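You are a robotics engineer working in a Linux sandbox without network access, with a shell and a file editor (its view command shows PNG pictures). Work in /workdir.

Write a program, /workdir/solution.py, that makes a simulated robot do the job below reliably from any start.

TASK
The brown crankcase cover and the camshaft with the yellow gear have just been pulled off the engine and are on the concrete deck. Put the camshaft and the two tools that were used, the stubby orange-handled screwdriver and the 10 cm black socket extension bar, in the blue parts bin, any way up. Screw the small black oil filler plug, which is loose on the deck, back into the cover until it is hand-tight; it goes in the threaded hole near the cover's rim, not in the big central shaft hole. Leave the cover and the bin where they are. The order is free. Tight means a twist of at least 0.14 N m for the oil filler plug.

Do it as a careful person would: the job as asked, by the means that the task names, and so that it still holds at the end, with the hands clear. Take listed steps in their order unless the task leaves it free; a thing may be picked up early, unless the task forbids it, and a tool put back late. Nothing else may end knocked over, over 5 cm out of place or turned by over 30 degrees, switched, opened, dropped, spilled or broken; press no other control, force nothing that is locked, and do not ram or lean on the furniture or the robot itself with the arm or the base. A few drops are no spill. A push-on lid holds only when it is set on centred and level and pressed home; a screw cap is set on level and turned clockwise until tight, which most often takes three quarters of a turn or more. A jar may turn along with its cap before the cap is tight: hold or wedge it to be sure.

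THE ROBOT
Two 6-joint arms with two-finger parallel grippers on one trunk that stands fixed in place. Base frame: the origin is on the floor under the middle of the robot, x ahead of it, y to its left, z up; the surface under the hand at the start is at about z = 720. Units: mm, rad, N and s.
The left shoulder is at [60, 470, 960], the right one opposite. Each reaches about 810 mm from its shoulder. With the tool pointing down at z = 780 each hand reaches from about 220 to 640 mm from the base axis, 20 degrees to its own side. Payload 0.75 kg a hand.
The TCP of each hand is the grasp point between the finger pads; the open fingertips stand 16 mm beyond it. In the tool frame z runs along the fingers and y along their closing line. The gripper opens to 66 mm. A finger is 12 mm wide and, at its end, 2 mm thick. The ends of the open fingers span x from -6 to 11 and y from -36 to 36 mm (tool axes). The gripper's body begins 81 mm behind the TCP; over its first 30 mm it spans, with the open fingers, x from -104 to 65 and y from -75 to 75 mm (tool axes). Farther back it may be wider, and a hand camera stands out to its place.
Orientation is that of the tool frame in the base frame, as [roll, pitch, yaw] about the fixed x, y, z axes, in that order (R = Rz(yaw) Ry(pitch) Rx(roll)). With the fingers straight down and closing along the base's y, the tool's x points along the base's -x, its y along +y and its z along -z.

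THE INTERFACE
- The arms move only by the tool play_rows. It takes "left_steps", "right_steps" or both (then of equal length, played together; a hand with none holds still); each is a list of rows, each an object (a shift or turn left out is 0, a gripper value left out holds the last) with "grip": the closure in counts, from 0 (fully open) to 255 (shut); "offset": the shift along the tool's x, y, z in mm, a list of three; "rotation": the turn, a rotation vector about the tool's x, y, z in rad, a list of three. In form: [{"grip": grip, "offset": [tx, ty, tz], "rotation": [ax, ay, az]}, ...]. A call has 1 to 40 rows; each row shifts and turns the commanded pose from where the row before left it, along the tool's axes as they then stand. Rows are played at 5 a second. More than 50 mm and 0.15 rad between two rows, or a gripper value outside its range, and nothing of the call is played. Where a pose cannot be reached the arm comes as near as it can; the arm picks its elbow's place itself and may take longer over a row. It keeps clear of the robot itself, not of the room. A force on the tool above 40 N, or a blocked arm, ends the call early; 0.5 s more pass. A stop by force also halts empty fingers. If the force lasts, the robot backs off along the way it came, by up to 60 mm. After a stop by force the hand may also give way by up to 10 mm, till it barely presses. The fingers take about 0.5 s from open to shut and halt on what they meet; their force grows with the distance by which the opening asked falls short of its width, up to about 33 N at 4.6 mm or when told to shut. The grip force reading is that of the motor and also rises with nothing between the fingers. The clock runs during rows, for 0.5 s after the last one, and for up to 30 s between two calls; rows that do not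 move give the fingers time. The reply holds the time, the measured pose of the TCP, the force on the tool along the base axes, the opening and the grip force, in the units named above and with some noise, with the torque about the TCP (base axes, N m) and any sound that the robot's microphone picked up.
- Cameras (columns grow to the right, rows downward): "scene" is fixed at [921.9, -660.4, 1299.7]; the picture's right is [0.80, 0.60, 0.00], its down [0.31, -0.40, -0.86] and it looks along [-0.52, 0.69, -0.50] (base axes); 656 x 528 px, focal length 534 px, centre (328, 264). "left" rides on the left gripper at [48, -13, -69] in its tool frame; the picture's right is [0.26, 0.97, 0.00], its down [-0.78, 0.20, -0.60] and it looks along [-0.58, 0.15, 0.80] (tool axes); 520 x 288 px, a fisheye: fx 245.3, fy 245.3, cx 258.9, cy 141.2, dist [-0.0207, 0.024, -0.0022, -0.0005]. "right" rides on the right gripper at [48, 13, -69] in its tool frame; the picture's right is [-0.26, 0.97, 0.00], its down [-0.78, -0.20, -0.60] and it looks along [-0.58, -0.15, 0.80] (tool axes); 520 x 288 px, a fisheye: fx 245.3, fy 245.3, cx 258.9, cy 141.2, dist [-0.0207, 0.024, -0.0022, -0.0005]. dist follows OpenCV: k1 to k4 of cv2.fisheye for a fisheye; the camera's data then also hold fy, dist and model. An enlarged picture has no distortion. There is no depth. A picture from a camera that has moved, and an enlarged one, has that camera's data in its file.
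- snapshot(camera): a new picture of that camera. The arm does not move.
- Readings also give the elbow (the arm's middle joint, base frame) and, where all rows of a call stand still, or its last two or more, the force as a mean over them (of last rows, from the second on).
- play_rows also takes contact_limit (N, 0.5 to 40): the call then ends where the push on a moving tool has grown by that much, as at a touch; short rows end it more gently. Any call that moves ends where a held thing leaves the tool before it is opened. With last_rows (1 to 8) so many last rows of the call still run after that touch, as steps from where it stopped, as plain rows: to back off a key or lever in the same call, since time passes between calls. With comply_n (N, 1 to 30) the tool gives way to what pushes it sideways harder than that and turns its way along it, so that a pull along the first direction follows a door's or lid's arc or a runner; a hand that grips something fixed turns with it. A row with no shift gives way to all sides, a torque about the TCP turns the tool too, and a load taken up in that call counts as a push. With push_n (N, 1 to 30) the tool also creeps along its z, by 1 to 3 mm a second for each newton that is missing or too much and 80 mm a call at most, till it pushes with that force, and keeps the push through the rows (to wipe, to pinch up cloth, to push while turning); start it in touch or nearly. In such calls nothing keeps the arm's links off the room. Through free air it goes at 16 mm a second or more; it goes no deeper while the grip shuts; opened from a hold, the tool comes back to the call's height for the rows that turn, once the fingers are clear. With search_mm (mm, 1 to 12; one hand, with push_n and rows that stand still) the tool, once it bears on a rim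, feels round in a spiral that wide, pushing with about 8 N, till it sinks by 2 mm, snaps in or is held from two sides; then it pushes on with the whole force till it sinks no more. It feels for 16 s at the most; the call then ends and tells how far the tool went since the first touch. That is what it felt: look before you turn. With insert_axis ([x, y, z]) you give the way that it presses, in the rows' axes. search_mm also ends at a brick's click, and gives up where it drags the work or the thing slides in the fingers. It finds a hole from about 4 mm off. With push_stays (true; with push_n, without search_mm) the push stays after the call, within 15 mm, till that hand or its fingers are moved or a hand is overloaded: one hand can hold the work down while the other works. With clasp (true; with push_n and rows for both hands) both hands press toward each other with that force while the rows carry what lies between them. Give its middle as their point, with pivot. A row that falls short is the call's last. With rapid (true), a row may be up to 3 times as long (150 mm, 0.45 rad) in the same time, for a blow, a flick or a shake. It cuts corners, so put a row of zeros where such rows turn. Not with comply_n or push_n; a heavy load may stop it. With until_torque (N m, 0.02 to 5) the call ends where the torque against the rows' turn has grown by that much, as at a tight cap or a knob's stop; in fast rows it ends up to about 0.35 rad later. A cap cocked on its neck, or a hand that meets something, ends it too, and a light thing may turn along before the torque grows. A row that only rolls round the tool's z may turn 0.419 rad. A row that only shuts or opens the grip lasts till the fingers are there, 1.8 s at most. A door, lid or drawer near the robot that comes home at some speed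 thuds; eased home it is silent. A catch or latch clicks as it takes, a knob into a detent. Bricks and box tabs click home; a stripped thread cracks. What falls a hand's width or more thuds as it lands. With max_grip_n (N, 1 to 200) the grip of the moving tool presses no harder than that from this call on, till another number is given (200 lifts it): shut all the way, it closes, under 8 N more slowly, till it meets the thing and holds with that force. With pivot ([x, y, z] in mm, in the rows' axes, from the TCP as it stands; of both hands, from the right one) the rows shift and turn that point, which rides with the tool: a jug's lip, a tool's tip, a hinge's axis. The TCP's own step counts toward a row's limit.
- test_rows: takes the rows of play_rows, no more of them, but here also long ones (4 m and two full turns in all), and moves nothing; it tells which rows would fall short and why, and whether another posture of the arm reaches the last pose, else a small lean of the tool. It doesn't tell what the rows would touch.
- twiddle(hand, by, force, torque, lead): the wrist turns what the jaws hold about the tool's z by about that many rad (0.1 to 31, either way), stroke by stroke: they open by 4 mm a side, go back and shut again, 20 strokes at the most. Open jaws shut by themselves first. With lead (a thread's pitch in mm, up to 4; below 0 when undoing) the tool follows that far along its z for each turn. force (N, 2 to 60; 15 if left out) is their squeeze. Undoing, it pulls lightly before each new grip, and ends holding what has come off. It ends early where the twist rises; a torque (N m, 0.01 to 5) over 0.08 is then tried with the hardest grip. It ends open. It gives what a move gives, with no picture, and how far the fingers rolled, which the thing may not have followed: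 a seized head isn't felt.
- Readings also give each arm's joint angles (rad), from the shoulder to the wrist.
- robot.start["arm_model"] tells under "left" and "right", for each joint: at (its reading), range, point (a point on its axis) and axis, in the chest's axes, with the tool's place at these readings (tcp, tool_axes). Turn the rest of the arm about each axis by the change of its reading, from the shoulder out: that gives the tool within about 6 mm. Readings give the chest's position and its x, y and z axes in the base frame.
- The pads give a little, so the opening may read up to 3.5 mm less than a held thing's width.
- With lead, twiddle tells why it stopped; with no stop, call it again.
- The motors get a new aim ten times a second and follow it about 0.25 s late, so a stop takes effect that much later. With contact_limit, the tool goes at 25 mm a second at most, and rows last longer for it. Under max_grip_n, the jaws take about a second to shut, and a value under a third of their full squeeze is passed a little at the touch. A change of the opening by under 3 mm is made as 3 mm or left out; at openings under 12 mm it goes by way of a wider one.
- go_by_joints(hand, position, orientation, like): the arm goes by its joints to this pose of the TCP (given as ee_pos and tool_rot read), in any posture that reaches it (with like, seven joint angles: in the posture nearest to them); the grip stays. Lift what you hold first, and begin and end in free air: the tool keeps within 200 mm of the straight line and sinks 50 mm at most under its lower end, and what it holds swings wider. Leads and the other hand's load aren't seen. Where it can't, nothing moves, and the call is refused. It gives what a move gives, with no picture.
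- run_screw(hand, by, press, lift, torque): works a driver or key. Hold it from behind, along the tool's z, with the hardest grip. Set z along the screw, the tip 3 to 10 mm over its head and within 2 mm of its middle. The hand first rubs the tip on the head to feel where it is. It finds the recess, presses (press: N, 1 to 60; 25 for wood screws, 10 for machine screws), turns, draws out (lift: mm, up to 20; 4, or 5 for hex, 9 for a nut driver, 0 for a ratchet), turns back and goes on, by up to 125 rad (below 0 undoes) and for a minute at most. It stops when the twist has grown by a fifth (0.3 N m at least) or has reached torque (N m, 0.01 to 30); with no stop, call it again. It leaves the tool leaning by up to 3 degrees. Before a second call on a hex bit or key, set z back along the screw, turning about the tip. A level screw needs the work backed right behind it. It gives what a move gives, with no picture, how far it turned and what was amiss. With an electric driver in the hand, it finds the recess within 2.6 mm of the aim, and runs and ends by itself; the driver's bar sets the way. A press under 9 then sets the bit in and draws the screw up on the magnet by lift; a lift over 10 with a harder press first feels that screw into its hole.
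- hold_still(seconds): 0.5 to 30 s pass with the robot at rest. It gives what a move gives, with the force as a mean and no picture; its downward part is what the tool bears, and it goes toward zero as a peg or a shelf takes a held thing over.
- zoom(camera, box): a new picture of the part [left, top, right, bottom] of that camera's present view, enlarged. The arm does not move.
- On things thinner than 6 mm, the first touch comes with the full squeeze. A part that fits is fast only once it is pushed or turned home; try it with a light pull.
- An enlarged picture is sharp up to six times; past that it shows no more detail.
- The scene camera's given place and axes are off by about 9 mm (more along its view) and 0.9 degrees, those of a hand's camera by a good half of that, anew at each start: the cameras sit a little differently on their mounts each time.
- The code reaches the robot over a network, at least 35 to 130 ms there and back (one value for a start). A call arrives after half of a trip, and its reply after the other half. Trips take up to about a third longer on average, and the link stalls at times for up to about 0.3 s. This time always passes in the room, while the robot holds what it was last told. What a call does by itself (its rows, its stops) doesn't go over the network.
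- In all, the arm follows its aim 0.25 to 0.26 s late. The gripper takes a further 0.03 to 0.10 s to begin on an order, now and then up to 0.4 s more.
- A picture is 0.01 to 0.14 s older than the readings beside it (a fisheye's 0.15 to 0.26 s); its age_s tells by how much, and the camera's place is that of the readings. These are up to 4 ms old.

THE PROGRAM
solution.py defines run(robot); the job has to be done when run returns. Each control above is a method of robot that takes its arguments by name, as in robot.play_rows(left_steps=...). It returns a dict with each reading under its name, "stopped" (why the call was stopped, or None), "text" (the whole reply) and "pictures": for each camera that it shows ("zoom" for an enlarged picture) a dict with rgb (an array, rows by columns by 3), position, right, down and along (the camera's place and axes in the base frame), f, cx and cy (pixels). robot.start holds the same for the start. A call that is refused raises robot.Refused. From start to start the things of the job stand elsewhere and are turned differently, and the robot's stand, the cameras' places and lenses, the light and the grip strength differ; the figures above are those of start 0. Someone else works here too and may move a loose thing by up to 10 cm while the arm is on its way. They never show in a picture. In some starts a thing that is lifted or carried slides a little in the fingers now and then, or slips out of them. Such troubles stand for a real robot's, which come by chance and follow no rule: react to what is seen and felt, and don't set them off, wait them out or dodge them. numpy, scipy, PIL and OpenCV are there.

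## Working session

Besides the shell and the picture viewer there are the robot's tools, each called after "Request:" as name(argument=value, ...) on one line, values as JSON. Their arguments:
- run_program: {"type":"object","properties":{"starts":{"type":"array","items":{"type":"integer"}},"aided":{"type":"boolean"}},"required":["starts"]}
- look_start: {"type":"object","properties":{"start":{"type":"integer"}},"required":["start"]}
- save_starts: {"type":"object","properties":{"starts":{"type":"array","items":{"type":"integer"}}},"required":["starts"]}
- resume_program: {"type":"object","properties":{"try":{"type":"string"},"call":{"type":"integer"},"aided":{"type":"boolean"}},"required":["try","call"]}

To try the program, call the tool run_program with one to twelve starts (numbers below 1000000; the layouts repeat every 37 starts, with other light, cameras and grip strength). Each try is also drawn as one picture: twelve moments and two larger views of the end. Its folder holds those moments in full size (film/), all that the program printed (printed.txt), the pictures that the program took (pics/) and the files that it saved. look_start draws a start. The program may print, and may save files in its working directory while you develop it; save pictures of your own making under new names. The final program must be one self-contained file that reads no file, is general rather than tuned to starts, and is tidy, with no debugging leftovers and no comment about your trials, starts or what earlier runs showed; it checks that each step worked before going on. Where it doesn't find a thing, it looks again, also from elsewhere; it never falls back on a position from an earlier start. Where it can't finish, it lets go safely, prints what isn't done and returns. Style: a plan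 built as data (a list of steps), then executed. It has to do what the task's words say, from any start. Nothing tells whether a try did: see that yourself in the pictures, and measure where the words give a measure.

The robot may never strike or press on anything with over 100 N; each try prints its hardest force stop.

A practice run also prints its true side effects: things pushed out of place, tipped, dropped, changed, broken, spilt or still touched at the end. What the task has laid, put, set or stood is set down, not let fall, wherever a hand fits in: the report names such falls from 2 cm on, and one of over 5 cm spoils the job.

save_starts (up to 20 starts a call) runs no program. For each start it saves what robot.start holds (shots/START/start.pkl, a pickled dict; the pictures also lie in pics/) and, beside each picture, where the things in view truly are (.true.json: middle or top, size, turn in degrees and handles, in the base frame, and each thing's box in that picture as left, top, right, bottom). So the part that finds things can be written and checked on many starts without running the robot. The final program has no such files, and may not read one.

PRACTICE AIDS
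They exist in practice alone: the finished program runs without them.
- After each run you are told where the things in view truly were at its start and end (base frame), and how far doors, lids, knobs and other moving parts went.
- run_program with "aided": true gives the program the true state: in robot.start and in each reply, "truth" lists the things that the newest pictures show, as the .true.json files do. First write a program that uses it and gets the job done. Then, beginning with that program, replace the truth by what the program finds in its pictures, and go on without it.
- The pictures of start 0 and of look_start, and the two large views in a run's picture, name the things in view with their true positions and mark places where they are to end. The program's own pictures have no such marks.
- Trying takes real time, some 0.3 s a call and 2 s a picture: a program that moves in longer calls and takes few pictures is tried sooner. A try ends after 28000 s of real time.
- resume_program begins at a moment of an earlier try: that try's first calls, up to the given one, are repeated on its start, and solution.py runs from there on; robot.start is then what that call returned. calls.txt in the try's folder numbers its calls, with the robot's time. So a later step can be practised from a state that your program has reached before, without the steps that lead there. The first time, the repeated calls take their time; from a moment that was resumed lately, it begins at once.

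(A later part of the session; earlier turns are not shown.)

Request:
run_program(starts=[0,1,17,29,14,6,20,31], aided=true)

```text
start 0: the program ran to its end; ended at 722 s after 413 calls; force stops 0; side effects: stubby screwdriver was let fall 3 cm into its place; extension bar was let fall 3 cm into its place; picture: runs/023_start0/film.png
truly, at the start (base frame, mm): camshaft middle [335.0, 174.0, 793.0], turned 13.0 degrees; parts bin top [689.0, 204.0, 724.0], turned 7.0 degrees; stubby screwdriver middle [507.0, 376.0, 734.0], turned -1.0 degrees; parts bin middle [689.0, 204.0, 782.0], turned 7.0 degrees; extension bar middle [362.0, -99.0, 729.0], turned -177.0 degrees; crankcase cover middle [593.0, -159.0, 748.0], turned 15.0 degrees
truly, at the end (base frame, mm): camshaft middle [678.0, 204.0, 797.0], turned -106.0 degrees; parts bin top [689.0, 204.0, 724.0], turned 7.0 degrees; stubby screwdriver middle [678.0, 240.0, 737.0], turned -156.0 degrees; parts bin middle [689.0, 204.0, 782.0], turned 7.0 degrees; extension bar middle [698.0, 187.0, 733.0], turned -21.0 degrees; crankcase cover middle [596.0, -155.0, 748.0], turned 14.0 degrees; plaster flake middle [404.0, 559.0, 721.0], turned -40.0 degrees; oil filler plug middle [531.0, -213.0, 782.0], turned 46.0 degrees
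truly, parts that move: crankshaft turns from 0 (shut) to 360 (open) degrees: 0 at the start, 0 to 0 on the way, 0 at the end; sliding head slides from -14 (shut) to 146 (open) mm: -0 at the start, -0 to -0 on the way, -0 at the end; governor arm turns from 0 (shut) to 24 (open) degrees: 0 at the start, 0 to 0 on the way, 0 at the end
Done: survey the deck.
Done: put the extension bar in the bin.
Done: put the screwdriver in the bin.
Done: put the camshaft in the bin.
Done: set the filler plug in its hole.
Done: screw the filler plug tight.
Done: move the hands clear.
The job is done.

start 1: the program ran to its end; ended at 571 s after 329 calls; force stops 0; side effects: extension bar was let fall 3 cm into its place; picture: runs/023_start1/film.png
truly, at the start (base frame, mm): camshaft middle [260.0, 213.0, 793.0], turned -158.0 degrees; parts bin top [559.0, 164.0, 724.0], turned 67.0 degrees; stubby screwdriver middle [371.0, 215.0, 734.0], turned 97.0 degrees; parts bin middle [559.0, 164.0, 782.0], turned 67.0 degrees; extension bar middle [260.0, -9.0, 729.0], turned -66.0 degrees; crankcase cover middle [448.0, -145.0, 748.0], turned 178.0 degrees
truly, at the end (base frame, mm): camshaft middle [527.0, 185.0, 797.0], turned -39.0 degrees; parts bin top [559.0, 164.0, 724.0], turned 67.0 degrees; stubby screwdriver middle [589.0, 160.0, 737.0], turned 81.0 degrees; parts bin middle [559.0, 164.0, 782.0], turned 67.0 degrees; extension bar middle [561.0, 177.0, 729.0], turned 72.0 degrees; crankcase cover middle [454.0, -134.0, 748.0], turned 178.0 degrees; plaster flake middle [354.0, 609.0, 721.0], turned -40.0 degrees
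Done: survey the deck.
Done: put the extension bar in the bin.
Done: put the screwdriver in the bin.
Done: put the camshaft in the bin.
Done: set the filler plug in its hole.
Done: screw the filler plug tight.
Done: move the hands clear.
The job is done.

start 17: the program ran to its end; ended at 872 s after 459 calls; force stops 7, the hardest at 62 N; side effects: extension bar was let fall 3 cm into its place; picture: runs/023_start17/film.png
truly, at the start (base frame, mm): camshaft middle [375.0, 28.0, 793.0], turned 18.0 degrees; parts bin top [660.0, -133.0, 724.0], turned 12.0 degrees; stubby screwdriver middle [474.0, 150.0, 734.0], turned 27.0 degrees; parts bin middle [660.0, -133.0, 782.0], turned 12.0 degrees; extension bar middle [283.0, -76.0, 729.0], turned -47.0 degrees; crankcase cover middle [339.0, -337.0, 748.0], turned -8.0 degrees; oil filler plug middle [255.0, -523.0, 738.0], turned -45.0 degrees
truly, at the end (base frame, mm): camshaft middle [645.0, -127.0, 797.0], turned 49.0 degrees; parts bin top [660.0, -133.0, 724.0], turned 12.0 degrees; stubby screwdriver middle [674.0, -185.0, 737.0], turned -168.0 degrees; parts bin middle [660.0, -133.0, 782.0], turned 12.0 degrees; extension bar middle [682.0, -160.0, 733.0], turned -30.0 degrees; crankcase cover middle [339.0, -332.0, 748.0], turned -9.0 degrees; oil filler plug middle [256.0, -360.0, 786.0], turned -49.0 degrees; cover bolt middle [248.0, -829.0, 916.0], turned 40.0 degrees
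Done: survey the deck.
Done: put the extension bar in the bin.
Done: put the screwdriver in the bin.
Done: put the camshaft in the bin.
Trouble (set the filler plug in its hole): the right arm was stopped: stopped in row 5 (right hand): the force on the tool passed its limit at 40 N (the readings are from after the stop); the commanded pose is now the measured one.
Trouble (set the filler plug in its hole): the right arm was stopped: stopped in row 6 (right hand): the force on the tool passed its limit at 40 N (the readings are from after the stop); the commanded pose is now the measured one.
Trouble (set the filler plug in its hole): the right arm was stopped: stopped in row 5 (right hand): the force on the tool passed its limit at 54 N (the readings are from after the stop); the commanded pose is now the measured one.
Done: set the filler plug in its hole.
Trouble (screw the filler plug tight): the right arm was stopped: stopped in row 5 (right hand): the force on the tool passed its limit at 58 N (the readings are from after the stop); the commanded pose is now the measured one.
Trouble (screw the filler plug tight): the right arm was stopped: stopped in row 5 (right hand): the force on the tool passed its limit at 56 N (the readings are from after the stop); the commanded pose is now the measured one.
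Trouble (screw the filler plug tight): the right arm was stopped: stopped in row 5 (right hand): the force on the tool passed its limit at 62 N (the readings are from after the stop); the commanded pose is now the measured one.
Trouble (screw the filler plug tight): the right arm was stopped: stopped in row 5 (right hand): the force on the tool passed its limit at 58 N (the readings are from after the stop); the commanded pose is now the measured one.
Trouble (screw the filler plug tight): the plug did not come tight.
Done: move the hands clear.
NOT done: screw the filler plug tight.

start 29: the program ran to its end; ended at 1458 s after 819 calls; force stops 1, the hardest at 40 N; side effects: none; picture: runs/023_start29/film.png
truly, at the start (base frame, mm): camshaft middle [383.0, 387.0, 793.0], turned -120.0 degrees; parts bin top [609.0, 348.0, 724.0], turned -69.0 degrees; stubby screwdriver middle [279.0, 522.0, 734.0], turned 129.0 degrees; parts bin middle [609.0, 348.0, 782.0], turned -69.0 degrees; extension bar middle [267.0, 118.0, 729.0], turned 168.0 degrees; crankcase cover middle [548.0, 29.0, 748.0], turned 153.0 degrees; cover bolt middle [760.0, -456.0, 916.0], turned 73.0 degrees; cover bolt middle [762.0, -500.0, 916.0], turned -69.0 degrees; cover bolt middle [761.0, -410.0, 916.0], turned 85.0 degrees; cover bolt middle [758.0, -477.0, 916.0], turned 100.0 degrees; cover bolt middle [759.0, -433.0, 916.0], turned 93.0 degrees; cover bolt middle [762.0, -519.0, 916.0], turned 103.0 degrees; oil filler plug middle [550.0, -190.0, 738.0], turned 0.0 degrees
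truly, at the end (base frame, mm): camshaft middle [629.0, 362.0, 797.0], turned -82.0 degrees; parts bin top [609.0, 348.0, 724.0], turned -69.0 degrees; stubby screwdriver middle [587.0, 341.0, 737.0], turned 107.0 degrees; parts bin middle [609.0, 348.0, 782.0], turned -69.0 degrees; extension bar middle [565.0, 332.0, 733.0], turned -105.0 degrees; crankcase cover middle [558.0, 32.0, 748.0], turned 153.0 degrees; plaster flake middle [354.0, 709.0, 721.0], turned -40.0 degrees
Done: survey the deck.
Done: put the extension bar in the bin.
Done: put the screwdriver in the bin.
Done: put the camshaft in the bin.
Done: set the filler plug in its hole.
Trouble (screw the filler plug tight): the left arm was stopped: stopped in row 4 (left hand): the force on the tool passed its limit at 40 N (the readings are from after the stop); the commanded pose is now the measured one.
Trouble (screw the filler plug tight): the left arm cannot reach [636.  27. 803.].
Trouble (screw the filler plug tight): the left arm cannot get a firm grip on the plug.
Trouble (screw the filler plug tight): the plug did not come tight.
Trouble (screw the filler plug tight): the plug did not come tight.
Done: move the hands clear.
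NOT done: screw the filler plug tight.

start 14: the program ran to its end; ended at 649 s after 373 calls; force stops 0; side effects: none; picture: runs/023_start14/film.png
truly, at the start (base frame, mm): camshaft middle [351.0, 253.0, 793.0], turned -14.0 degrees; parts bin top [646.0, 289.0, 724.0], turned 159.0 degrees; stubby screwdriver middle [370.0, 441.0, 734.0], turned 55.0 degrees; parts bin middle [646.0, 289.0, 782.0], turned 159.0 degrees; extension bar middle [340.0, 40.0, 729.0], turned -109.0 degrees; crankcase cover middle [567.0, -49.0, 748.0], turned 161.0 degrees; oil filler plug middle [650.0, -240.0, 738.0], turned 0.0 degrees
truly, at the end (base frame, mm): camshaft middle [628.0, 256.0, 797.0], turned 43.0 degrees; parts bin top [646.0, 289.0, 724.0], turned 159.0 degrees; stubby screwdriver middle [652.0, 305.0, 737.0], turned 140.0 degrees; parts bin middle [646.0, 289.0, 782.0], turned 159.0 degrees; extension bar middle [672.0, 344.0, 733.0], turned 104.0 degrees; crankcase cover middle [584.0, -40.0, 748.0], turned 165.0 degrees; plaster flake middle [454.0, 659.0, 721.0], turned -40.0 degrees
Done: survey the deck.
Done: put the extension bar in the bin.
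Done: put the screwdriver in the bin.
Done: put the camshaft in the bin.
Done: set the filler plug in its hole.
Trouble (screw the filler plug tight): the right arm was stopped: stopped in row 3 (right hand): the held thing left the tool; the commanded pose is now the measured one.
Trouble (screw the filler plug tight): the right arm was stopped: stopped in row 4 (right hand): the held thing left the tool; the commanded pose is now the measured one.
Trouble (screw the filler plug tight): the right arm cannot get a firm grip on the plug.
Trouble (screw the filler plug tight): the right arm cannot get a firm grip on the plug.
Trouble (screw the filler plug tight): the right arm cannot get a firm grip on the plug.
Done: move the hands clear.
NOT done: screw the filler plug tight.

start 6: the program ran to its end; ended at 690 s after 408 calls; force stops 0; side effects: none; picture: runs/023_start6/film.png
truly, at the start (base frame, mm): camshaft middle [363.0, 396.0, 793.0], turned 123.0 degrees; parts bin top [625.0, 372.0, 724.0], turned 26.0 degrees; stubby screwdriver middle [245.0, 407.0, 734.0], turned -50.0 degrees; parts bin middle [625.0, 372.0, 782.0], turned 26.0 degrees; extension bar middle [272.0, 147.0, 729.0], turned -17.0 degrees; crankcase cover middle [542.0, -5.0, 748.0], turned 117.0 degrees; oil filler plug middle [550.0, -190.0, 738.0], turned 0.0 degrees
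truly, at the end (base frame, mm): camshaft middle [625.0, 372.0, 764.0], turned 36.0 degrees; parts bin top [625.0, 372.0, 724.0], turned 26.0 degrees; stubby screwdriver middle [612.0, 385.0, 737.0], turned -150.0 degrees; parts bin middle [625.0, 372.0, 782.0], turned 26.0 degrees; extension bar middle [635.0, 357.0, 733.0], turned -172.0 degrees; crankcase cover middle [540.0, -2.0, 748.0], turned 117.0 degrees; plaster flake middle [354.0, 709.0, 721.0], turned -40.0 degrees
Done: survey the deck.
Done: put the extension bar in the bin.
Done: put the screwdriver in the bin.
Trouble (put the camshaft in the bin): the camshaft is no longer where it was.
Done: put the camshaft in the bin.
Done: set the filler plug in its hole.
Done: screw the filler plug tight.
Done: move the hands clear.
The job is done.

start 20: the program ran to its end; ended at 502 s after 277 calls; force stops 7, the hardest at 40 N; side effects: none; picture: runs/023_start20/film.png
truly, at the start (base frame, mm): camshaft middle [382.0, 289.0, 793.0], turned 53.0 degrees; parts bin top [566.0, 241.0, 724.0], turned -172.0 degrees; stubby screwdriver middle [235.0, 337.0, 734.0], turned 72.0 degrees; parts bin middle [566.0, 241.0, 782.0], turned -172.0 degrees; extension bar middle [240.0, 187.0, 729.0], turned -148.0 degrees; crankcase cover middle [548.0, -70.0, 748.0], turned -160.0 degrees; oil filler plug middle [550.0, -240.0, 738.0], turned 0.0 degrees
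truly, at the end (base frame, mm): camshaft middle [557.0, 232.0, 757.0], turned -169.0 degrees; parts bin top [566.0, 241.0, 724.0], turned -172.0 degrees; stubby screwdriver middle [580.0, 254.0, 737.0], turned 12.0 degrees; parts bin middle [566.0, 241.0, 782.0], turned -172.0 degrees; extension bar middle [560.0, 292.0, 731.0], turned -176.0 degrees; crankcase cover middle [552.0, -63.0, 748.0], turned -161.0 degrees; plaster flake middle [354.0, 659.0, 721.0], turned -40.0 degrees
Done: survey the deck.
Done: put the extension bar in the bin.
Done: put the screwdriver in the bin.
Done: put the camshaft in the bin.
Done: set the filler plug in its hole.
Trouble (screw the filler plug tight): the right arm was stopped: stopped in row 3 (right hand): the force on the tool passed its limit at 40 N (the readings are from after the stop); the commanded pose is now the measured one.
Trouble (screw the filler plug tight): the right arm was stopped: stopped in row 3 (right hand): the force on the tool passed its limit at 40 N (the readings are from after the stop); the commanded pose is now the measured one.
Trouble (screw the filler plug tight): the right arm was stopped: stopped in row 3 (right hand): the force on the tool passed its limit at 40 N (the readings are from after the stop); the commanded pose is now the measured one.
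Trouble (screw the filler plug tight): the right arm was stopped: stopped in row 7 (right hand): the force on the tool passed its limit at 40 N (the readings are from after the stop); the commanded pose is now the measured one.
Trouble (screw the filler plug tight): the right arm was stopped: stopped in row 3 (right hand): the force on the tool passed its limit at 40 N (the readings are from after the stop); the commanded pose is now the measured one.
Done: move the hands clear.
NOT done: screw the filler plug tight.

start 31: the program ran to its end; ended at 585 s after 314 calls; force stops 0; side effects: none; picture: runs/023_start31/film.png
truly, at the start (base frame, mm): camshaft middle [247.0, 266.0, 793.0], turned -162.0 degrees; parts bin top [578.0, 195.0, 724.0], turned -90.0 degrees; stubby screwdriver middle [252.0, 414.0, 734.0], turned 139.0 degrees; parts bin middle [578.0, 195.0, 782.0], turned -90.0 degrees; extension bar middle [227.0, -48.0, 729.0], turned 90.0 degrees; crankcase cover middle [562.0, -80.0, 748.0], turned -129.0 degrees; oil filler plug middle [550.0, -290.0, 738.0], turned 0.0 degrees
truly, at the end (base frame, mm): camshaft middle [588.0, 200.0, 797.0], turned -18.0 degrees; parts bin top [578.0, 195.0, 724.0], turned -90.0 degrees; stubby screwdriver middle [505.0, 198.0, 740.0], turned 118.0 degrees; parts bin middle [578.0, 195.0, 782.0], turned -90.0 degrees; extension bar middle [548.0, 198.0, 733.0], turned -146.0 degrees; crankcase cover middle [549.0, -74.0, 748.0], turned -137.0 degrees; plaster flake middle [354.0, 609.0, 721.0], turned -40.0 degrees
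Done: survey the deck.
Done: put the extension bar in the bin.
Done: put the screwdriver in the bin.
Done: put the camshaft in the bin.
Done: set the filler plug in its hole.
Done: screw the filler plug tight.
Done: move the hands clear.
The job is done.
```

```bash
cd /workdir && ls runs | tail -8; sed -n '/STEP put the camshaft/,$p' runs/023_start20/log.txt | cut -c1-190 | sed 's/the commanded pose is now.*//; s/(the readings.*//' | head -60
```

```text
023_start0
023_start1
023_start14
023_start17
023_start20
023_start29
023_start31
023_start6
[132 243s] STEP put the camshaft in the bin None
[142 263s] confirm cover 1.0 [ 2.5  0.3 -0.5]
[147 279s] confirm plug 1.0 [ 1.6 -0.2 -0.1]
[150 283s] at grasp right [-0.5  0.5 -0.3] lean 43.0
[154 287s] held plug 0.98 slid 1.1 w 5.9 [21.9 -0.2 29.3]
[157 295s] held plug 0.98 slid 2.5 w 5.9 [23.6 -1.2 30.7]
[158 295s] confirm cover 0.64 [0.7 0.4 0. ]
[162 303s] entry 90.0 [-0.9  0.  -8.9] lean 44.0 | cra 547,-70,748 y-159 t0 | oil 606,-5,787 y40 t1 
[175 329s] plug 0.99 height 2.0 yaw 40.0 [-1.2 -0.3 46.2] | cra 547,-70,748 y-159 t0 | oil 606,-5,786 y40 t0 
[175 329s] STEP set the filler plug in its hole None
[179 344s] engaged [-0.6 -0.3 -0.2] lean 36.0
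[181 347s]   spin -2.6 tw 0.38 w 9.3 [0.3 0.2 0.5] | cra 548,-70,748 y-160 t0 | oil 606,-5,786 y11 t0 
[182 348s]   spin -2.2 tw 0.1 w 11.6 [ 1.5 -0.1  1.2] | cra 548,-70,748 y-160 t0 | oil 606,-5,786 y-9 t0 
[183 350s]   spin -1.8 tw 0.25 w 12.5 [ 1.8 -0.8  1.1] | cra 548,-70,748 y-160 t0 | oil 606,-4,786 y-36 t0 
[184 352s]   spin -1.4 tw 0.19 w 12.9 [ 1.9 -1.3  1.2] | cra 548,-69,748 y-160 t0 | oil 607,-4,785 y-58 t0 
[185 353s]   spin -1.0 tw 0.24 w 12.7 [ 2.7 -0.4  1.8] | cra 548,-69,748 y-160 t0 | oil 607,-3,785 y-77 t0 
[186 355s]   spin -0.6 tw 0.12 w 11.0 [ 1.9 -0.3  0.8] | cra 548,-68,748 y-160 t0 | oil 607,-3,785 y-100 t0 
[187 356s]   spin -0.2 tw 0.09 w 8.2 [0.8 0.1 0.6] | cra 548,-68,748 y-160 t0 | oil 607,-3,785 y-124 t0 
[188 358s]   spin 0.2 tw 0.09 w 7.2 [0.7 0.7 0.2] | cra 548,-68,748 y-160 t0 | oil 607,-3,785 y-147 t0 
[189 359s]   spin 0.6 tw 0.09 w 10.4 [-0.2  1.3 -0.3] | cra 548,-68,748 y-160 t0 | oil 607,-3,785 y-173 t0 
[190 361s]   spin 0.9 tw 0.08 w 12.9 [-0.7  2.4 -1.2] | cra 548,-69,748 y-160 t0 | oil 607,-3,785 y164 t0 
[191 362s]   spin 1.3 tw 0.11 w 14.4 [-1.5  1.5 -1.9] | cra 547,-70,748 y-160 t0 | oil 606,-5,785 y143 t0 
[192 364s]   spin 1.7 tw 0.0 w 14.1 [-1.   2.7 -1.7] | cra 547,-70,748 y-160 t0 | oil 606,-5,784 y122 t0 
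[193 366s]   spin 2.1 tw 0.18 w 12.7 [ 0.1  3.8 -0.5] | cra 547,-70,748 y-160 t0 | oil 606,-5,784 y101 t0 
[194 367s]   spin 2.5 tw 0.04 w 10.8 [ 1.   2.2 -0.5] | cra 547,-70,748 y-160 t0 | oil 606,-5,784 y79 t0 
[195 368s]   spin 2.9 tw 0.1 w 8.0 [ 1.3  1.3 -0.9] | cra 546,-71,748 y-160 t0 | oil 605,-5,784 y56 t0 
[197 371s] STOPPED play_rows stopped in row 3 (right hand): the force on the tool passed its limit at 40 N 
[197 371s] TROUBLE the right arm was stopped: stopped in row 3 (right hand): the force on the tool passed its limit at 40 N 
[208 394s] engaged [ 0.  -0.4  0.3] lean 36.0
[210 397s]   spin -2.6 tw 0.22 w 9.3 [ 0.9 -0.3 -0.5] | cra 547,-70,748 y-160 t0 | oil 606,-5,784 y13 t0 
[211 399s]   spin -2.2 tw 0.17 w 10.6 [ 1.2 -2.1  0.1] | cra 547,-70,748 y-160 t0 | oil 606,-5,784 y-9 t0 
[212 400s]   spin -1.8 tw 0.24 w 11.2 [ 1.9 -2.9  0.1] | cra 547,-69,748 y-160 t0 | oil 606,-4,784 y-34 t0 
[213 401s]   spin -1.4 tw 0.2 w 11.8 [ 1.8 -2.9  0.1] | cra 548,-68,748 y-160 t0 | oil 607,-3,783 y-56 t0 
[214 403s]   spin -1.0 tw 0.12 w 12.0 [ 2.3 -2.1 -0.4] | cra 549,-66,748 y-160 t0 | oil 608,-2,783 y-76 t0 
[215 404s]   spin -0.6 tw 0.14 w 11.0 [ 1.3 -1.7 -1.1] | cra 549,-66,748 y-160 t0 | oil 609,-1,783 y-97 t0 
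[216 406s]   spin -0.2 tw -0.0 w 8.2 [-0.8 -0.3 -1.8] | cra 549,-66,748 y-160 t0 | oil 609,-1,783 y-124 t0 
[217 407s]   spin 0.2 tw 0.19 w 7.4 [-1.4  0.9 -2.3] | cra 549,-66,748 y-160 t0 | oil 609,-1,783 y-147 t0 
[218 409s]   spin 0.5 tw 0.26 w 10.1 [-2.7  2.  -3.5] | cra 549,-67,748 y-160 t0 | oil 608,-2,783 y-172 t0 
[219 410s]   spin 0.9 tw 0.24 w 12.7 [-3.3  1.6 -4.4] | cra 548,-68,748 y-161 t0 | oil 608,-4,783 y165 t0 
[220 412s]   spin 1.3 tw 0.2 w 14.6 [-3.4  2.1 -5.2] | cra 548,-69,748 y-161 t0 | oil 608,-5,783 y145 t0 
[222 414s] STOPPED play_rows stopped in row 3 (right hand): the force on the tool passed its limit at 40 N 
[222 414s] TROUBLE the right arm was stopped: stopped in row 3 (right hand): the force on the tool passed its limit at 40 N 
[237 439s] STOPPED play_rows stopped in row 2 (right hand): the force on the tool passed its limit at 40 N 
[238 440s] engaged [-0.7 -0.6 -2. ] lean 36.0
[240 443s]   spin -2.6 tw 0.14 w 9.5 [-0.9  0.6  0.9] | cra 547,-69,748 y-161 t0 | oil 607,-5,783 y-169 t0 
[241 445s]   spin -2.2 tw 0.2 w 11.6 [-1.1  0.6  1.1] | cra 547,-69,748 y-161 t0 | oil 607,-5,783 y171 t0 
[242 446s]   spin -1.8 tw 0.01 w 11.8 [-0.7  0.9  1.7] | cra 547,-69,748 y-161 t0 | oil 607,-5,783 y144 t0 
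[243 448s]   spin -1.4 tw 0.1 w 11.6 [-0.5  1.3  2.7] | cra 547,-69,748 y-161 t0 | oil 607,-5,782 y121 t0 
[244 449s]   spin -1.0 tw 0.17 w 11.4 [0.5 1.3 3.6] | cra 547,-69,748 y-161 t0 | oil 607,-5,782 y101 t0 
[245 451s]   spin -0.6 tw -0.02 w 10.4 [0.2 0.7 4. ] | cra 547,-69,748 y-161 t0 | oil 607,-5,782 y76 t0 
[246 452s]   spin -0.2 tw 0.19 w 9.1 [0.7 0.4 3.8] | cra 547,-69,748 y-161 t0 | oil 607,-5,782 y60 t0 
[247 453s]   spin 0.2 tw 0.19 w 10.4 [ 0.7 -0.4  3.6] | cra 547,-69,748 y-161 t0 | oil 607,-5,782 y50 t0 
[248 455s]   spin 0.6 tw 0.35 w 14.2 [ 1.3 -0.8  4.2] | cra 547,-69,748 y-161 t0 | oil 606,-5,782 y39 t0 
[249 456s]   spin 1.0 tw 0.06 w 17.3 [ 4.9 -3.2  6.7] | cra 547,-69,748 y-161 t0 | oil 606,-5,782 y39 t0 
[252 459s] STOPPED play_rows stopped in row 3 (right hand): the force on the tool passed its limit at 40 N 
[252 459s] TROUBLE the right arm was stopped: stopped in row 3 (right hand): the force on the tool passed its limit at 40 N 
[263 480s] STOPPED play_rows stopped in row 7 (right hand): the force on the tool passed its limit at 40 N 
[263 480s] TROUBLE the right arm was stopped: stopped in row 7 (right hand): the force on the tool passed its limit at 40 N 
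[268 485s] STOPPED play_rows stopped in row 3 (right hand): the force on the tool passed its limit at 40 N 
[268 485s] TROUBLE the right arm was stopped: stopped in row 3 (right hand): the force on the tool passed its limit at 40 N 
```

```bash
cd /workdir && sed -n '/STEP put the camshaft/,$p' runs/023_start17/log.txt | cut -c1-170 | sed 's/the commanded pose is now.*//; s/(the readings.*//' | grep -v TROUBLE | head -50
```

```text
[161 331s] STEP put the camshaft in the bin None
[170 348s] confirm cover 1.0 [ 2.1 -3.9 -0.9]
[174 359s] confirm plug 0.98 [ 0.3  0.4 -0.2]
[177 363s] at grasp right [ 0.3 -0.2  1.1] lean 23.0
[181 367s] held plug 0.86 slid 1.1 w 5.9 [13.3 -0.6 35.4]
[184 374s] held plug 0.65 slid 5.8 w 5.9 [15.9 -0.4 40.5]
[185 374s] confirm cover 1.0 [ 0.3 -0.   0. ]
[188 379s] held plug 0.64 slid 0.2 w 5.9 [16.  -0.6 40.6]
[189 379s] confirm cover 1.0 [-0.1  0.4  0. ]
[193 386s] STOPPED play_rows stopped in row 5 (right hand): the force on the tool passed its limit at 40 N 
[206 410s] confirm cover 1.0 [-0.8  4.3  0.1]
[209 420s] held plug 0.9 slid 2.7 w 5.9 [15.2 -0.6 42.8]
[210 420s] confirm cover 1.0 [-0.5  1.5  0. ]
[214 428s] STOPPED play_rows stopped in row 6 (right hand): the force on the tool passed its limit at 40 N 
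[227 452s] confirm cover 0.99 [ 4.1 -4.6 -0.3]
[230 461s] held plug 0.89 slid 1.3 w 5.9 [15.1 -0.8 43.8]
[231 461s] confirm cover 1.0 [-0.2  0.6  0. ]
[236 470s] STOPPED play_rows stopped in row 5 (right hand): the force on the tool passed its limit at 54 N 
[249 492s] confirm cover 0.97 [-1.2  2.4  0. ]
[252 502s] held plug 0.58 slid 1.6 w 5.9 [14.3 -0.1 42.7]
[253 502s] confirm cover 1.0 [0.2 0.  0. ]
[261 515s] entry -90.0 [13.5  1.2 -1.9] lean 20.0 | cra 340,-332,748 y-9 t0 | oil 261,-358,789 y-47 t20 
[264 518s] held plug 0.6 slid 14.4 w 5.7 [ 6.5  1.6 52.4]
[265 518s] confirm cover 1.0 [ 0.2 -0.   0. ]
[269 527s] entry -135.0 [ 4.6  2.1 -7.1] lean 20.0 | cra 340,-332,748 y-9 t0 | oil 258,-357,788 y-48 t13 
[282 548s] plug 0.6 height 4.2 yaw 150.0 [-0.4  1.9 48.4] | cra 340,-332,748 y-9 t0 | oil 258,-357,788 y-49 t13 
[282 548s] STEP set the filler plug in its hole None
[286 555s] STOPPED play_rows stopped in row 5 (right hand): the force on the tool passed its limit at 58 N 
[295 569s] STOPPED play_rows stopped in row 5 (right hand): the force on the tool passed its limit at 56 N 
[303 583s] STOPPED play_rows stopped in row 5 (right hand): the force on the tool passed its limit at 62 N 
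[311 596s] STOPPED play_rows stopped in row 5 (right hand): the force on the tool passed its limit at 58 N 
[319 609s] engaged [-0.3 -0.3 -1.1] lean 0.0
[331 629s] plug 0.82 height 3.1 yaw 126.0 [-0.2 -2.  47.3] | cra 341,-332,748 y-9 t0 | oil 257,-359,786 y-54 t0 
[337 642s] engaged [-0.4 -0.6 -0.6] lean 0.0
[349 662s] plug 0.83 height 2.6 yaw 126.0 [ 0.   0.2 46.8] | cra 340,-332,748 y-9 t0 | oil 257,-359,786 y-53 t0 
[352 671s] engaged [-0.7  0.4 -0.8] lean 0.0
[364 693s] plug 0.84 height 2.6 yaw 127.0 [-0.8 -0.6 46.8] | cra 340,-332,748 y-9 t0 | oil 256,-360,786 y-53 t0 
[371 706s] engaged [-0.3 -0.1  0.6] lean 0.0
[383 727s] plug 0.82 height 3.1 yaw 128.0 [ 0.  -0.3 47.3] | cra 340,-332,748 y-9 t0 | oil 256,-360,786 y-51 t0 
[392 742s] engaged [ 1.5 -0.  -0.5] lean 0.0
[404 763s] plug 0.82 height 2.9 yaw 127.0 [-0.1 -0.1 47.1] | cra 340,-332,748 y-9 t0 | oil 256,-360,786 y-51 t0 
[407 773s] engaged [-0.6 -0.6 -0.5] lean 0.0
[419 794s] plug 0.83 height 2.7 yaw 127.0 [-0.3 -0.1 46.9] | cra 339,-332,748 y-9 t0 | oil 256,-361,786 y-51 t0 
[423 804s] engaged [-0.5 -0.8 -0.2] lean 0.0
[435 826s] plug 0.83 height 2.7 yaw -51.0 [-0.3 -0.5 46.9] | cra 339,-332,748 y-9 t0 | oil 256,-361,786 y-51 t0 
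[441 838s] engaged [-0.4  0.5 -0.7] lean 0.0
[453 858s] plug 0.82 height 3.0 yaw -51.0 [ 0.6  0.6 47.2] | cra 339,-332,748 y-9 t0 | oil 256,-360,786 y-49 t0 
[458 867s] STEP screw the filler plug tight None
[459 872s] STEP move the hands clear None
```

```bash
cd /workdir && sed -n '195,199p' runs/023_start20/calls.txt | cut -c1-400; echo; sed -n '190,196p;284,288p' runs/023_start17/calls.txt | cut -c1-300; ls runs/023_start17 runs/023_start17/film | head -40
```

```text
195 368.5 s play_rows
196 369.5 s play_rows
197 370.6 s play_rows
198 371.6 s hold_still
199 372.7 s hold_still

190 381.3 s play_rows
191 383.1 s play_rows
192 384.9 s play_rows
193 386.5 s play_rows
194 387.7 s hold_still
195 388.8 s hold_still
196 389.7 s go_by_joints
284 551.9 s play_rows
285 553.0 s play_rows
286 554.7 s play_rows
287 555.9 s hold_still
288 557.0 s hold_still
runs/023_start17:
calls.txt
cp_0.pkl
cp_1.pkl
cp_2.pkl
cp_3.pkl
cp_4.pkl
cp_5.pkl
cp_6.pkl
data.pkl
film
film.png
log.txt
pics
printed.txt
solution.py

runs/023_start17/film:
00_0s.png
01_24s.png
02_81s.png
03_104s.png
04_155s.png
05_209s.png
06_278s.png
07_347s.png
08_431s.png
09_543s.png
10_708s.png
11_872s.png
```

```bash
cd /workdir && for s in 14 29; do echo == $s; sed -n '/STEP set the filler/,$p' runs/023_start$s/log.txt | sed 's/the commanded pose is now.*//; s/(the readings.*//' | grep -v '  spin' | cut -c1-175 | head -42; done
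```

```text
== 14
[171 308s] STEP set the filler plug in its hole None
[178 317s] engaged [ 0.1  0.7 -0.4] lean 41.0
[191 338s] STOPPED play_rows stopped in row 3 (right hand): the held thing left the tool; 
[203 355s] plug 0.97 height 1.3 yaw 136.0 [ 2.8  4.4 45.5] | cra 568,-47,748 y162 t0 | oil 655,-32,785 y135 t0 
[207 366s] engaged [-0.8  0.  -0.1] lean 45.0
[210 370s]   tighten 3.0 [-0.1 -0.  -3. ] T -0.12 M [0.07, -0.01, -0.07] w 9.3 | cra 568,-46,748 y162 t0 | oil 655,-31,785 y133 t0 
[212 372s]   tighten 6.0 [ 0.4 -0.1 -6.2] T -0.06 M [0.19, -0.15, -0.01] w 8.7 | cra 569,-46,748 y162 t0 | oil 656,-30,784 y130 t0 
[213 374s] STOPPED play_rows stopped in row 3 (right hand): the held thing left the tool; 
[213 374s] TROUBLE the right arm was stopped: stopped in row 3 (right hand): the held thing left the tool; 
[222 392s] engaged [-0.5 -0.1  1.1] lean 44.0
[224 396s] STOPPED play_rows stopped in row 4 (right hand): the held thing left the tool; 
[236 414s] plug 0.98 height 1.1 yaw 126.0 [ 5.8  5.  45.3] | cra 574,-44,748 y163 t0 | oil 660,-27,784 y127 t0 
[244 430s] engaged [0.3 1.1 0.3] lean 51.0
[246 432s] STOPPED play_rows stopped in row 4 (right hand): the held thing left the tool; 
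[246 432s] TROUBLE the right arm was stopped: stopped in row 4 (right hand): the held thing left the tool; 
[258 449s] engaged [ 0.4 -0.5 -0.5] lean 47.0
[271 471s] plug 0.97 height 1.0 yaw 118.0 [ 9.   5.6 45.2] | cra 583,-40,748 y165 t0 | oil 669,-21,784 y118 t0 
[271 471s] TROUBLE the right arm cannot get a firm grip on the plug
[279 486s] engaged [-0.6  0.3  0.3] lean 54.0
[291 510s] plug 0.93 height 1.7 yaw 122.0 [ 0.  -0.  45.9] | cra 583,-40,748 y165 t0 | oil 669,-21,784 y121 t0 
[296 517s] engaged [ 0.2  0.1 -0.3] lean 54.0
[311 543s] plug 0.89 height 1.6 yaw 48.0 [-0.1 -0.1 45.8] | cra 583,-40,748 y165 t0 | oil 669,-21,784 y48 t0 
[311 543s] TROUBLE the right arm cannot get a firm grip on the plug
[326 569s] engaged [1.1 0.2 0. ] lean 54.0
[340 593s] plug 0.91 height 1.1 yaw -160.0 [ 0.3  0.4 45.3] | cra 584,-40,748 y165 t0 | oil 670,-21,784 y22 t0 
[350 605s] engaged [ 0.4  0.5 -1.4] lean 55.0
[367 633s] plug 0.95 height 0.7 yaw 94.0 [-0.1 -0.2 44.9] | cra 584,-40,748 y165 t0 | oil 670,-21,783 y-86 t0 
[367 633s] TROUBLE the right arm cannot get a firm grip on the plug
[372 642s] STEP screw the filler plug tight None
[373 650s] STEP move the hands clear None
== 29
[239 420s] STEP set the filler plug in its hole None
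[243 428s] engaged [-0.7 -0.4  0.3] lean 42.0
[270 472s] plug 0.98 height 0.2 yaw 160.0 [ 1.3 -0.6 44.4] | cra 551,29,748 y152 t0 | oil 639,29,784 y-18 t0 
[275 482s] engaged [ 0.1 -0.7 -0.1] lean 43.0
[291 509s] plug 0.94 height 0.2 yaw 84.0 [ 0.1  0.2 44.4] | cra 551,29,748 y152 t0 | oil 639,29,784 y-95 t0 
[298 525s] engaged [ 0.6  0.4 -0. ] lean 45.0
[301 529s]   tighten 3.0 [-0.3  0.1 -2.9] T 0.21 M [-0.04, 0.38, -0.01] w 13.4 | cra 552,29,748 y152 t0 | oil 640,29,784 y-102 t0 
[303 531s]   tighten 6.0 [-0.1  0.5 -5.4] T 0.06 M [0.2, 0.44, 0.0] w 13.2 | cra 552,29,748 y152 t0 | oil 640,29,784 y-103 t0 
[305 534s]   tighten 9.0 [-0.1  0.5 -8.4] T 0.23 M [0.12, 0.48, 0.06] w 13.0 | cra 552,29,748 y153 t0 | oil 640,30,784 y-105 t0 
[307 536s]   tighten 12.0 [  0.    0.5 -11.5] T 0.12 M [0.28, 0.56, 0.01] w 13.0 | cra 552,29,748 y153 t0 | oil 640,30,784 y-108 t0 
[309 538s]   tighten 15.0 [ -0.1   0.2 -15. ] T 0.09 M [0.23, 0.38, 0.02] w 13.0 | cra 553,29,748 y152 t0 | oil 641,29,784 y-112 t0 
[311 541s]   tighten 18.0 [ -0.    0.4 -17.9] T 0.06 M [0.02, -0.09, 0.14] w 12.8 | cra 553,29,748 y152 t0 | oil 641,29,784 y-114 t0 
[313 544s]   tighten 21.0 [  0.    0.  -21.3] T 0.03 M [0.35, 0.51, -0.1] w 12.4 | cra 553,29,748 y152 t0 | oil 641,29,784 y-119 t0 
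[324 563s] plug 0.94 height -0.4 yaw 62.0 [ 1.4 -0.1 43.8] | cra 553,29,748 y152 t0 | oil 641,29,784 y-119 t0 
[332 574s] engaged [-2.   1.9 -1.5] lean 43.0
[355 612s] plug 0.95 height -2.0 yaw -3.0 [-0.1  0.2 42.2] | cra 553,29,748 y152 t0 | oil 641,29,782 y-1 t0 
[359 620s] engaged [-0.1 -0.2  0.5] lean 43.0
[374 647s] plug 0.93 height -2.0 yaw 145.0 [ 0.2 -0.3 42.2] | cra 553,29,748 y152 t0 | oil 641,29,782 y-36 t0 
[382 662s] engaged [-0.  -0.5  0.7] lean 43.0
[394 689s] plug 0.95 height -2.0 yaw 146.0 [ 0.4  0.2 42.2] | cra 553,29,748 y152 t0 | oil 641,29,782 y-36 t0 
[399 701s] engaged [ 0.1  0.1 -0.1] lean 44.0
[411 728s] plug 0.95 height -1.7 yaw 145.0 [-0.   0.5 42.5] | cra 553,30,748 y152 t0 | oil 641,30,782 y-36 t0 
[413 730s] STOPPED play_rows stopped in row 4 (left hand): the force on the tool passed its limit at 40 N 
[413 730s] TROUBLE the left arm was stopped: stopped in row 4 (left hand): the force on the tool passed its limit at 40 N 
[427 751s] engaged [-0.6  0.5 -0. ] lean 43.0
[439 778s] plug 0.94 height -1.8 yaw -34.0 [ 0.2  0.4 42.4] | cra 553,30,748 y152 t0 | oil 641,30,782 y-36 t0 
[445 790s] engaged [0.5 0.  0.1] lean 43.0
[458 814s] plug 0.93 height -1.9 yaw 143.0 [ 0.7 -1.  42.3] | cra 554,30,748 y152 t0 | oil 642,29,782 y-38 t0 
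[469 836s] engaged [ 0.4 -0.3  1.8] lean 48.0
[470 837s] TROUBLE the left arm cannot reach [636.  27. 803.]
[480 856s] engaged [ 0.3  0.4 -1.1] lean 44.0
[493 884s] plug 0.94 height -2.5 yaw -39.0 [ 1.4 -0.1 41.7] | cra 555,30,748 y152 t0 | oil 643,29,782 y-38 t0 
[493 884s] TROUBLE the left arm cannot get a firm grip on the plug
[507 908s] engaged [ 0.8  0.1 -0.2] lean 45.0
[519 929s] plug 0.94 height -2.1 yaw -39.0 [ 0.2  0.5 42.1] | cra 556,30,748 y152 t0 | oil 644,30,782 y-38 t0 
[523 938s] engaged [ 0.5 -0.   0.8] lean 44.0
[535 959s] plug 0.93 height -2.0 yaw -39.0 [ 0.1  0.1 42.2] | cra 556,30,748 y152 t0 | oil 644,30,782 y-38 t0 
[540 970s] engaged [ 0.2  0.8 -0.4] lean 44.0
[552 991s] plug 0.95 height -2.2 yaw -39.0 [ 0.3  0.5 42. ] | cra 556,31,748 y152 t0 | oil 644,30,782 y-38 t0 
[558 1002s] engaged [ 0.4  0.2 -0.6] lean 44.0
[570 1023s] plug 0.93 height -2.0 yaw 141.0 [ 0.3  0.4 42.2] | cra 556,31,748 y152 t0 | oil 644,31,782 y-38 t0 
[575 1034s] engaged [ 0.6  0.  -0. ] lean 44.0
```

```bash
cd /workdir && grep -n 'entry' runs/023_start*/log.txt | cut -c1-150; sed -n '/STEP set the filler/,$p' runs/023_start14/log.txt | sed 's/the commanded pose is now.*//; s/(the readings.*//' | cut -c1-135 | head -14; echo; sed -n '/STEP set the filler/,$p' runs/023_start29/log.txt | cut -c1-135 | head -24
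```

```text
runs/023_start0/log.txt:44:[231 434s] entry 90.0 [ 2.  -0.6 -7.9] lean 22.0 | cra 595,-159,748 y16 t0 | oil 530,-220,787 y-66 t0 
runs/023_start1/log.txt:33:[157 289s] entry 90.0 [ 0.1  1.4 -9. ] lean 22.0 | cra 448,-143,748 y179 t0 | oil 527,-104,786 y-12 t0 
runs/023_start14/log.txt:34:[158 287s] entry 90.0 [-0.9  0.2 -9.4] lean 47.0 | cra 565,-49,748 y161 t0 | oil 652,-37,786 y36 t0 
runs/023_start17/log.txt:55:[261 515s] entry -90.0 [13.5  1.2 -1.9] lean 20.0 | cra 340,-332,748 y-9 t0 | oil 261,-358,789 y-47 t20 
runs/023_start17/log.txt:58:[269 527s] entry -135.0 [ 4.6  2.1 -7.1] lean 20.0 | cra 340,-332,748 y-9 t0 | oil 258,-357,788 y-48 t13 
runs/023_start20/log.txt:36:[162 303s] entry 90.0 [-0.9  0.  -8.9] lean 44.0 | cra 547,-70,748 y-159 t0 | oil 606,-5,787 y40 t1 
runs/023_start29/log.txt:39:[195 351s] entry 90.0 [ 3.8 -3.7 -0.8] lean 47.0 | cra 550,29,748 y153 t0 | oil 639,29,794 y-37 t3 
runs/023_start29/log.txt:42:[204 363s] entry -90.0 [ 2.6 -1.2 -1.2] lean 47.0 | cra 551,28,748 y153 t0 | oil 639,29,794 y-38 t3 
runs/023_start29/log.txt:45:[216 379s] entry 135.0 [ 2.5 -2.6 -0.3] lean 47.0 | cra 551,29,748 y153 t0 | oil 640,27,795 y-37 t3 
runs/023_start29/log.txt:48:[226 392s] entry -135.0 [ 0.5 -0.2 -9.7] lean 47.0 | cra 550,29,748 y153 t0 | oil 638,30,786 y-37 t0 
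runs/023_start31/log.txt:34:[160 302s] entry 90.0 [-1.4  2.1 -7.7] lean 41.0 | cra 561,-77,748 y-128 t0 | oil 577,9,788 y43 t1 
runs/023_start6/log.txt:35:[174 330s] entry 90.0 [-0.3 -0.7 -9.3] lean 32.0 | cra 541,-5,748 y116 t0 | oil 612,-57,786 y37 t0 
[171 308s] STEP set the filler plug in its hole None
[178 317s] engaged [ 0.1  0.7 -0.4] lean 41.0
[180 320s]   spin -2.6 tw 0.12 w 9.2 [ 0.1 -0.1  0.4] | cra 565,-49,748 y161 t0 | oil 652,-36,786 y13 t0 
[181 322s]   spin -2.2 tw 0.24 w 10.7 [ 0.6 -0.9  1. ] | cra 565,-49,748 y161 t0 | oil 652,-36,786 y-8 t0 
[182 323s]   spin -1.8 tw 0.05 w 11.5 [ 0.9 -1.5  1.2] | cra 565,-49,748 y161 t0 | oil 652,-36,786 y-34 t0 
[183 324s]   spin -1.4 tw 0.12 w 11.2 [ 0.5 -1.6  2.2] | cra 565,-49,748 y161 t0 | oil 652,-36,785 y-58 t0 
[184 326s]   spin -1.0 tw 0.03 w 10.9 [ 0.9 -1.   4.1] | cra 566,-49,748 y161 t0 | oil 653,-35,785 y-76 t0 
[185 328s]   spin -0.6 tw 0.1 w 10.3 [ 0.9 -0.8  5. ] | cra 566,-48,748 y161 t0 | oil 653,-35,785 y-97 t0 
[186 330s]   spin -0.2 tw 0.08 w 8.1 [0.7 0.  5.1] | cra 566,-48,748 y161 t0 | oil 653,-35,785 y-124 t0 
[187 331s]   spin 0.2 tw 0.05 w 6.9 [0.3 0.3 5.1] | cra 566,-48,748 y161 t0 | oil 653,-35,785 y-148 t0 
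[188 333s]   spin 0.5 tw 0.21 w 8.7 [-0.1 -1.   5.1] | cra 566,-49,748 y161 t0 | oil 653,-35,785 y-166 t0 
[189 335s]   spin 0.9 tw 0.04 w 9.8 [ 0.5 -1.5  4.9] | cra 566,-49,748 y161 t0 | oil 653,-35,785 y173 t0 
[190 336s]   spin 1.3 tw 0.2 w 9.4 [ 0.6 -1.6  4.4] | cra 566,-48,748 y161 t0 | oil 653,-35,785 y147 t0 
[191 338s] STOPPED play_rows stopped in row 3 (right hand): the held thing left the tool; 

[239 420s] STEP set the filler plug in its hole None
[243 428s] engaged [-0.7 -0.4  0.3] lean 42.0
[245 431s]   spin 2.6 tw 0.2 w 9.5 [ 0.4 -0.4  0.1] | cra 550,29,748 y153 t0 | oil 638,30,786 y-61 t0 
[246 433s]   spin 2.2 tw 0.1 w 11.6 [-0.  -0.9  0.5] | cra 550,29,748 y153 t0 | oil 638,30,786 y-82 t0 
[247 434s]   spin 1.8 tw 0.18 w 12.4 [-0.9 -1.2  1. ] | cra 550,29,748 y153 t0 | oil 638,30,786 y-109 t0 
[248 436s]   spin 1.4 tw 0.18 w 12.6 [-1.4 -1.6  1.3] | cra 550,29,748 y153 t0 | oil 638,29,785 y-132 t0 
[249 437s]   spin 1.0 tw 0.16 w 12.8 [-0.8 -2.3  1.4] | cra 551,29,748 y152 t0 | oil 639,29,785 y-150 t0 
[250 439s]   spin 0.6 tw 0.17 w 11.9 [-0.9 -2.3  1.3] | cra 552,28,748 y152 t0 | oil 640,28,785 y-171 t0 
[251 440s]   spin 0.2 tw -0.02 w 8.8 [-1.1 -0.9 -1.7] | cra 552,28,748 y152 t0 | oil 640,28,785 y162 t0 
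[252 441s]   spin -0.2 tw 0.17 w 7.4 [-0.7  0.1 -1.6] | cra 552,28,748 y152 t0 | oil 640,28,785 y140 t0 
[253 443s]   spin -0.6 tw 0.05 w 11.0 [-0.3  1.2 -1.9] | cra 552,29,748 y152 t0 | oil 640,29,785 y118 t0 
[254 445s]   spin -0.9 tw 0.22 w 14.2 [ 0.1  1.6 -1.8] | cra 551,29,748 y152 t0 | oil 640,29,785 y99 t0 
[255 446s]   spin -1.3 tw -0.0 w 14.2 [ 0.9  2.3 -0.9] | cra 551,29,748 y152 t0 | oil 639,29,785 y75 t0 
[256 448s]   spin -1.7 tw -0.02 w 11.3 [2.5 2.4 1.3] | cra 551,29,748 y152 t0 | oil 639,29,784 y48 t0 
[257 449s]   spin -2.1 tw 0.11 w 10.4 [3.5 1.9 2.5] | cra 551,29,748 y152 t0 | oil 639,29,784 y29 t0 
[258 451s]   spin -2.5 tw -0.07 w 9.0 [3.4 0.4 4. ] | cra 551,29,748 y152 t0 | oil 639,29,784 y9 t0 
[259 453s]   spin -2.9 tw 0.05 w 7.4 [ 2.  -0.8  4.7] | cra 551,29,748 y152 t0 | oil 639,29,784 y-18 t0 
[270 472s] plug 0.98 height 0.2 yaw 160.0 [ 1.3 -0.6 44.4] | cra 551,29,748 y152 t0 | oil 639,29,784 y-18 t0 
[275 482s] engaged [ 0.1 -0.7 -0.1] lean 43.0
[277 485s]   spin 0.0 tw 0.13 w 6.2 [-0.7 -0.9  0.1] | cra 551,29,748 y152 t0 | oil 639,29,784 y-35 t0 
[278 487s]   spin -0.4 tw 0.28 w 9.2 [-1.2 -1.5 -0.3] | cra 551,29,748 y152 t0 | oil 639,29,784 y-53 t0 
[279 489s]   spin -0.8 tw 0.24 w 12.4 [-2.5 -2.8 -0.5] | cra 551,29,748 y152 t0 | oil 639,29,784 y-71 t0 
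[280 490s]   spin -1.2 tw 0.17 w 14.3 [-4.2 -4.4 -0.9] | cra 551,29,748 y152 t0 | oil 639,29,784 y-95 t0 
[291 509s] plug 0.94 height 0.2 yaw 84.0 [ 0.1  0.2 44.4] | cra 551,29,748 y152 t0 | oil 639,29,784 y-95 t0 
```

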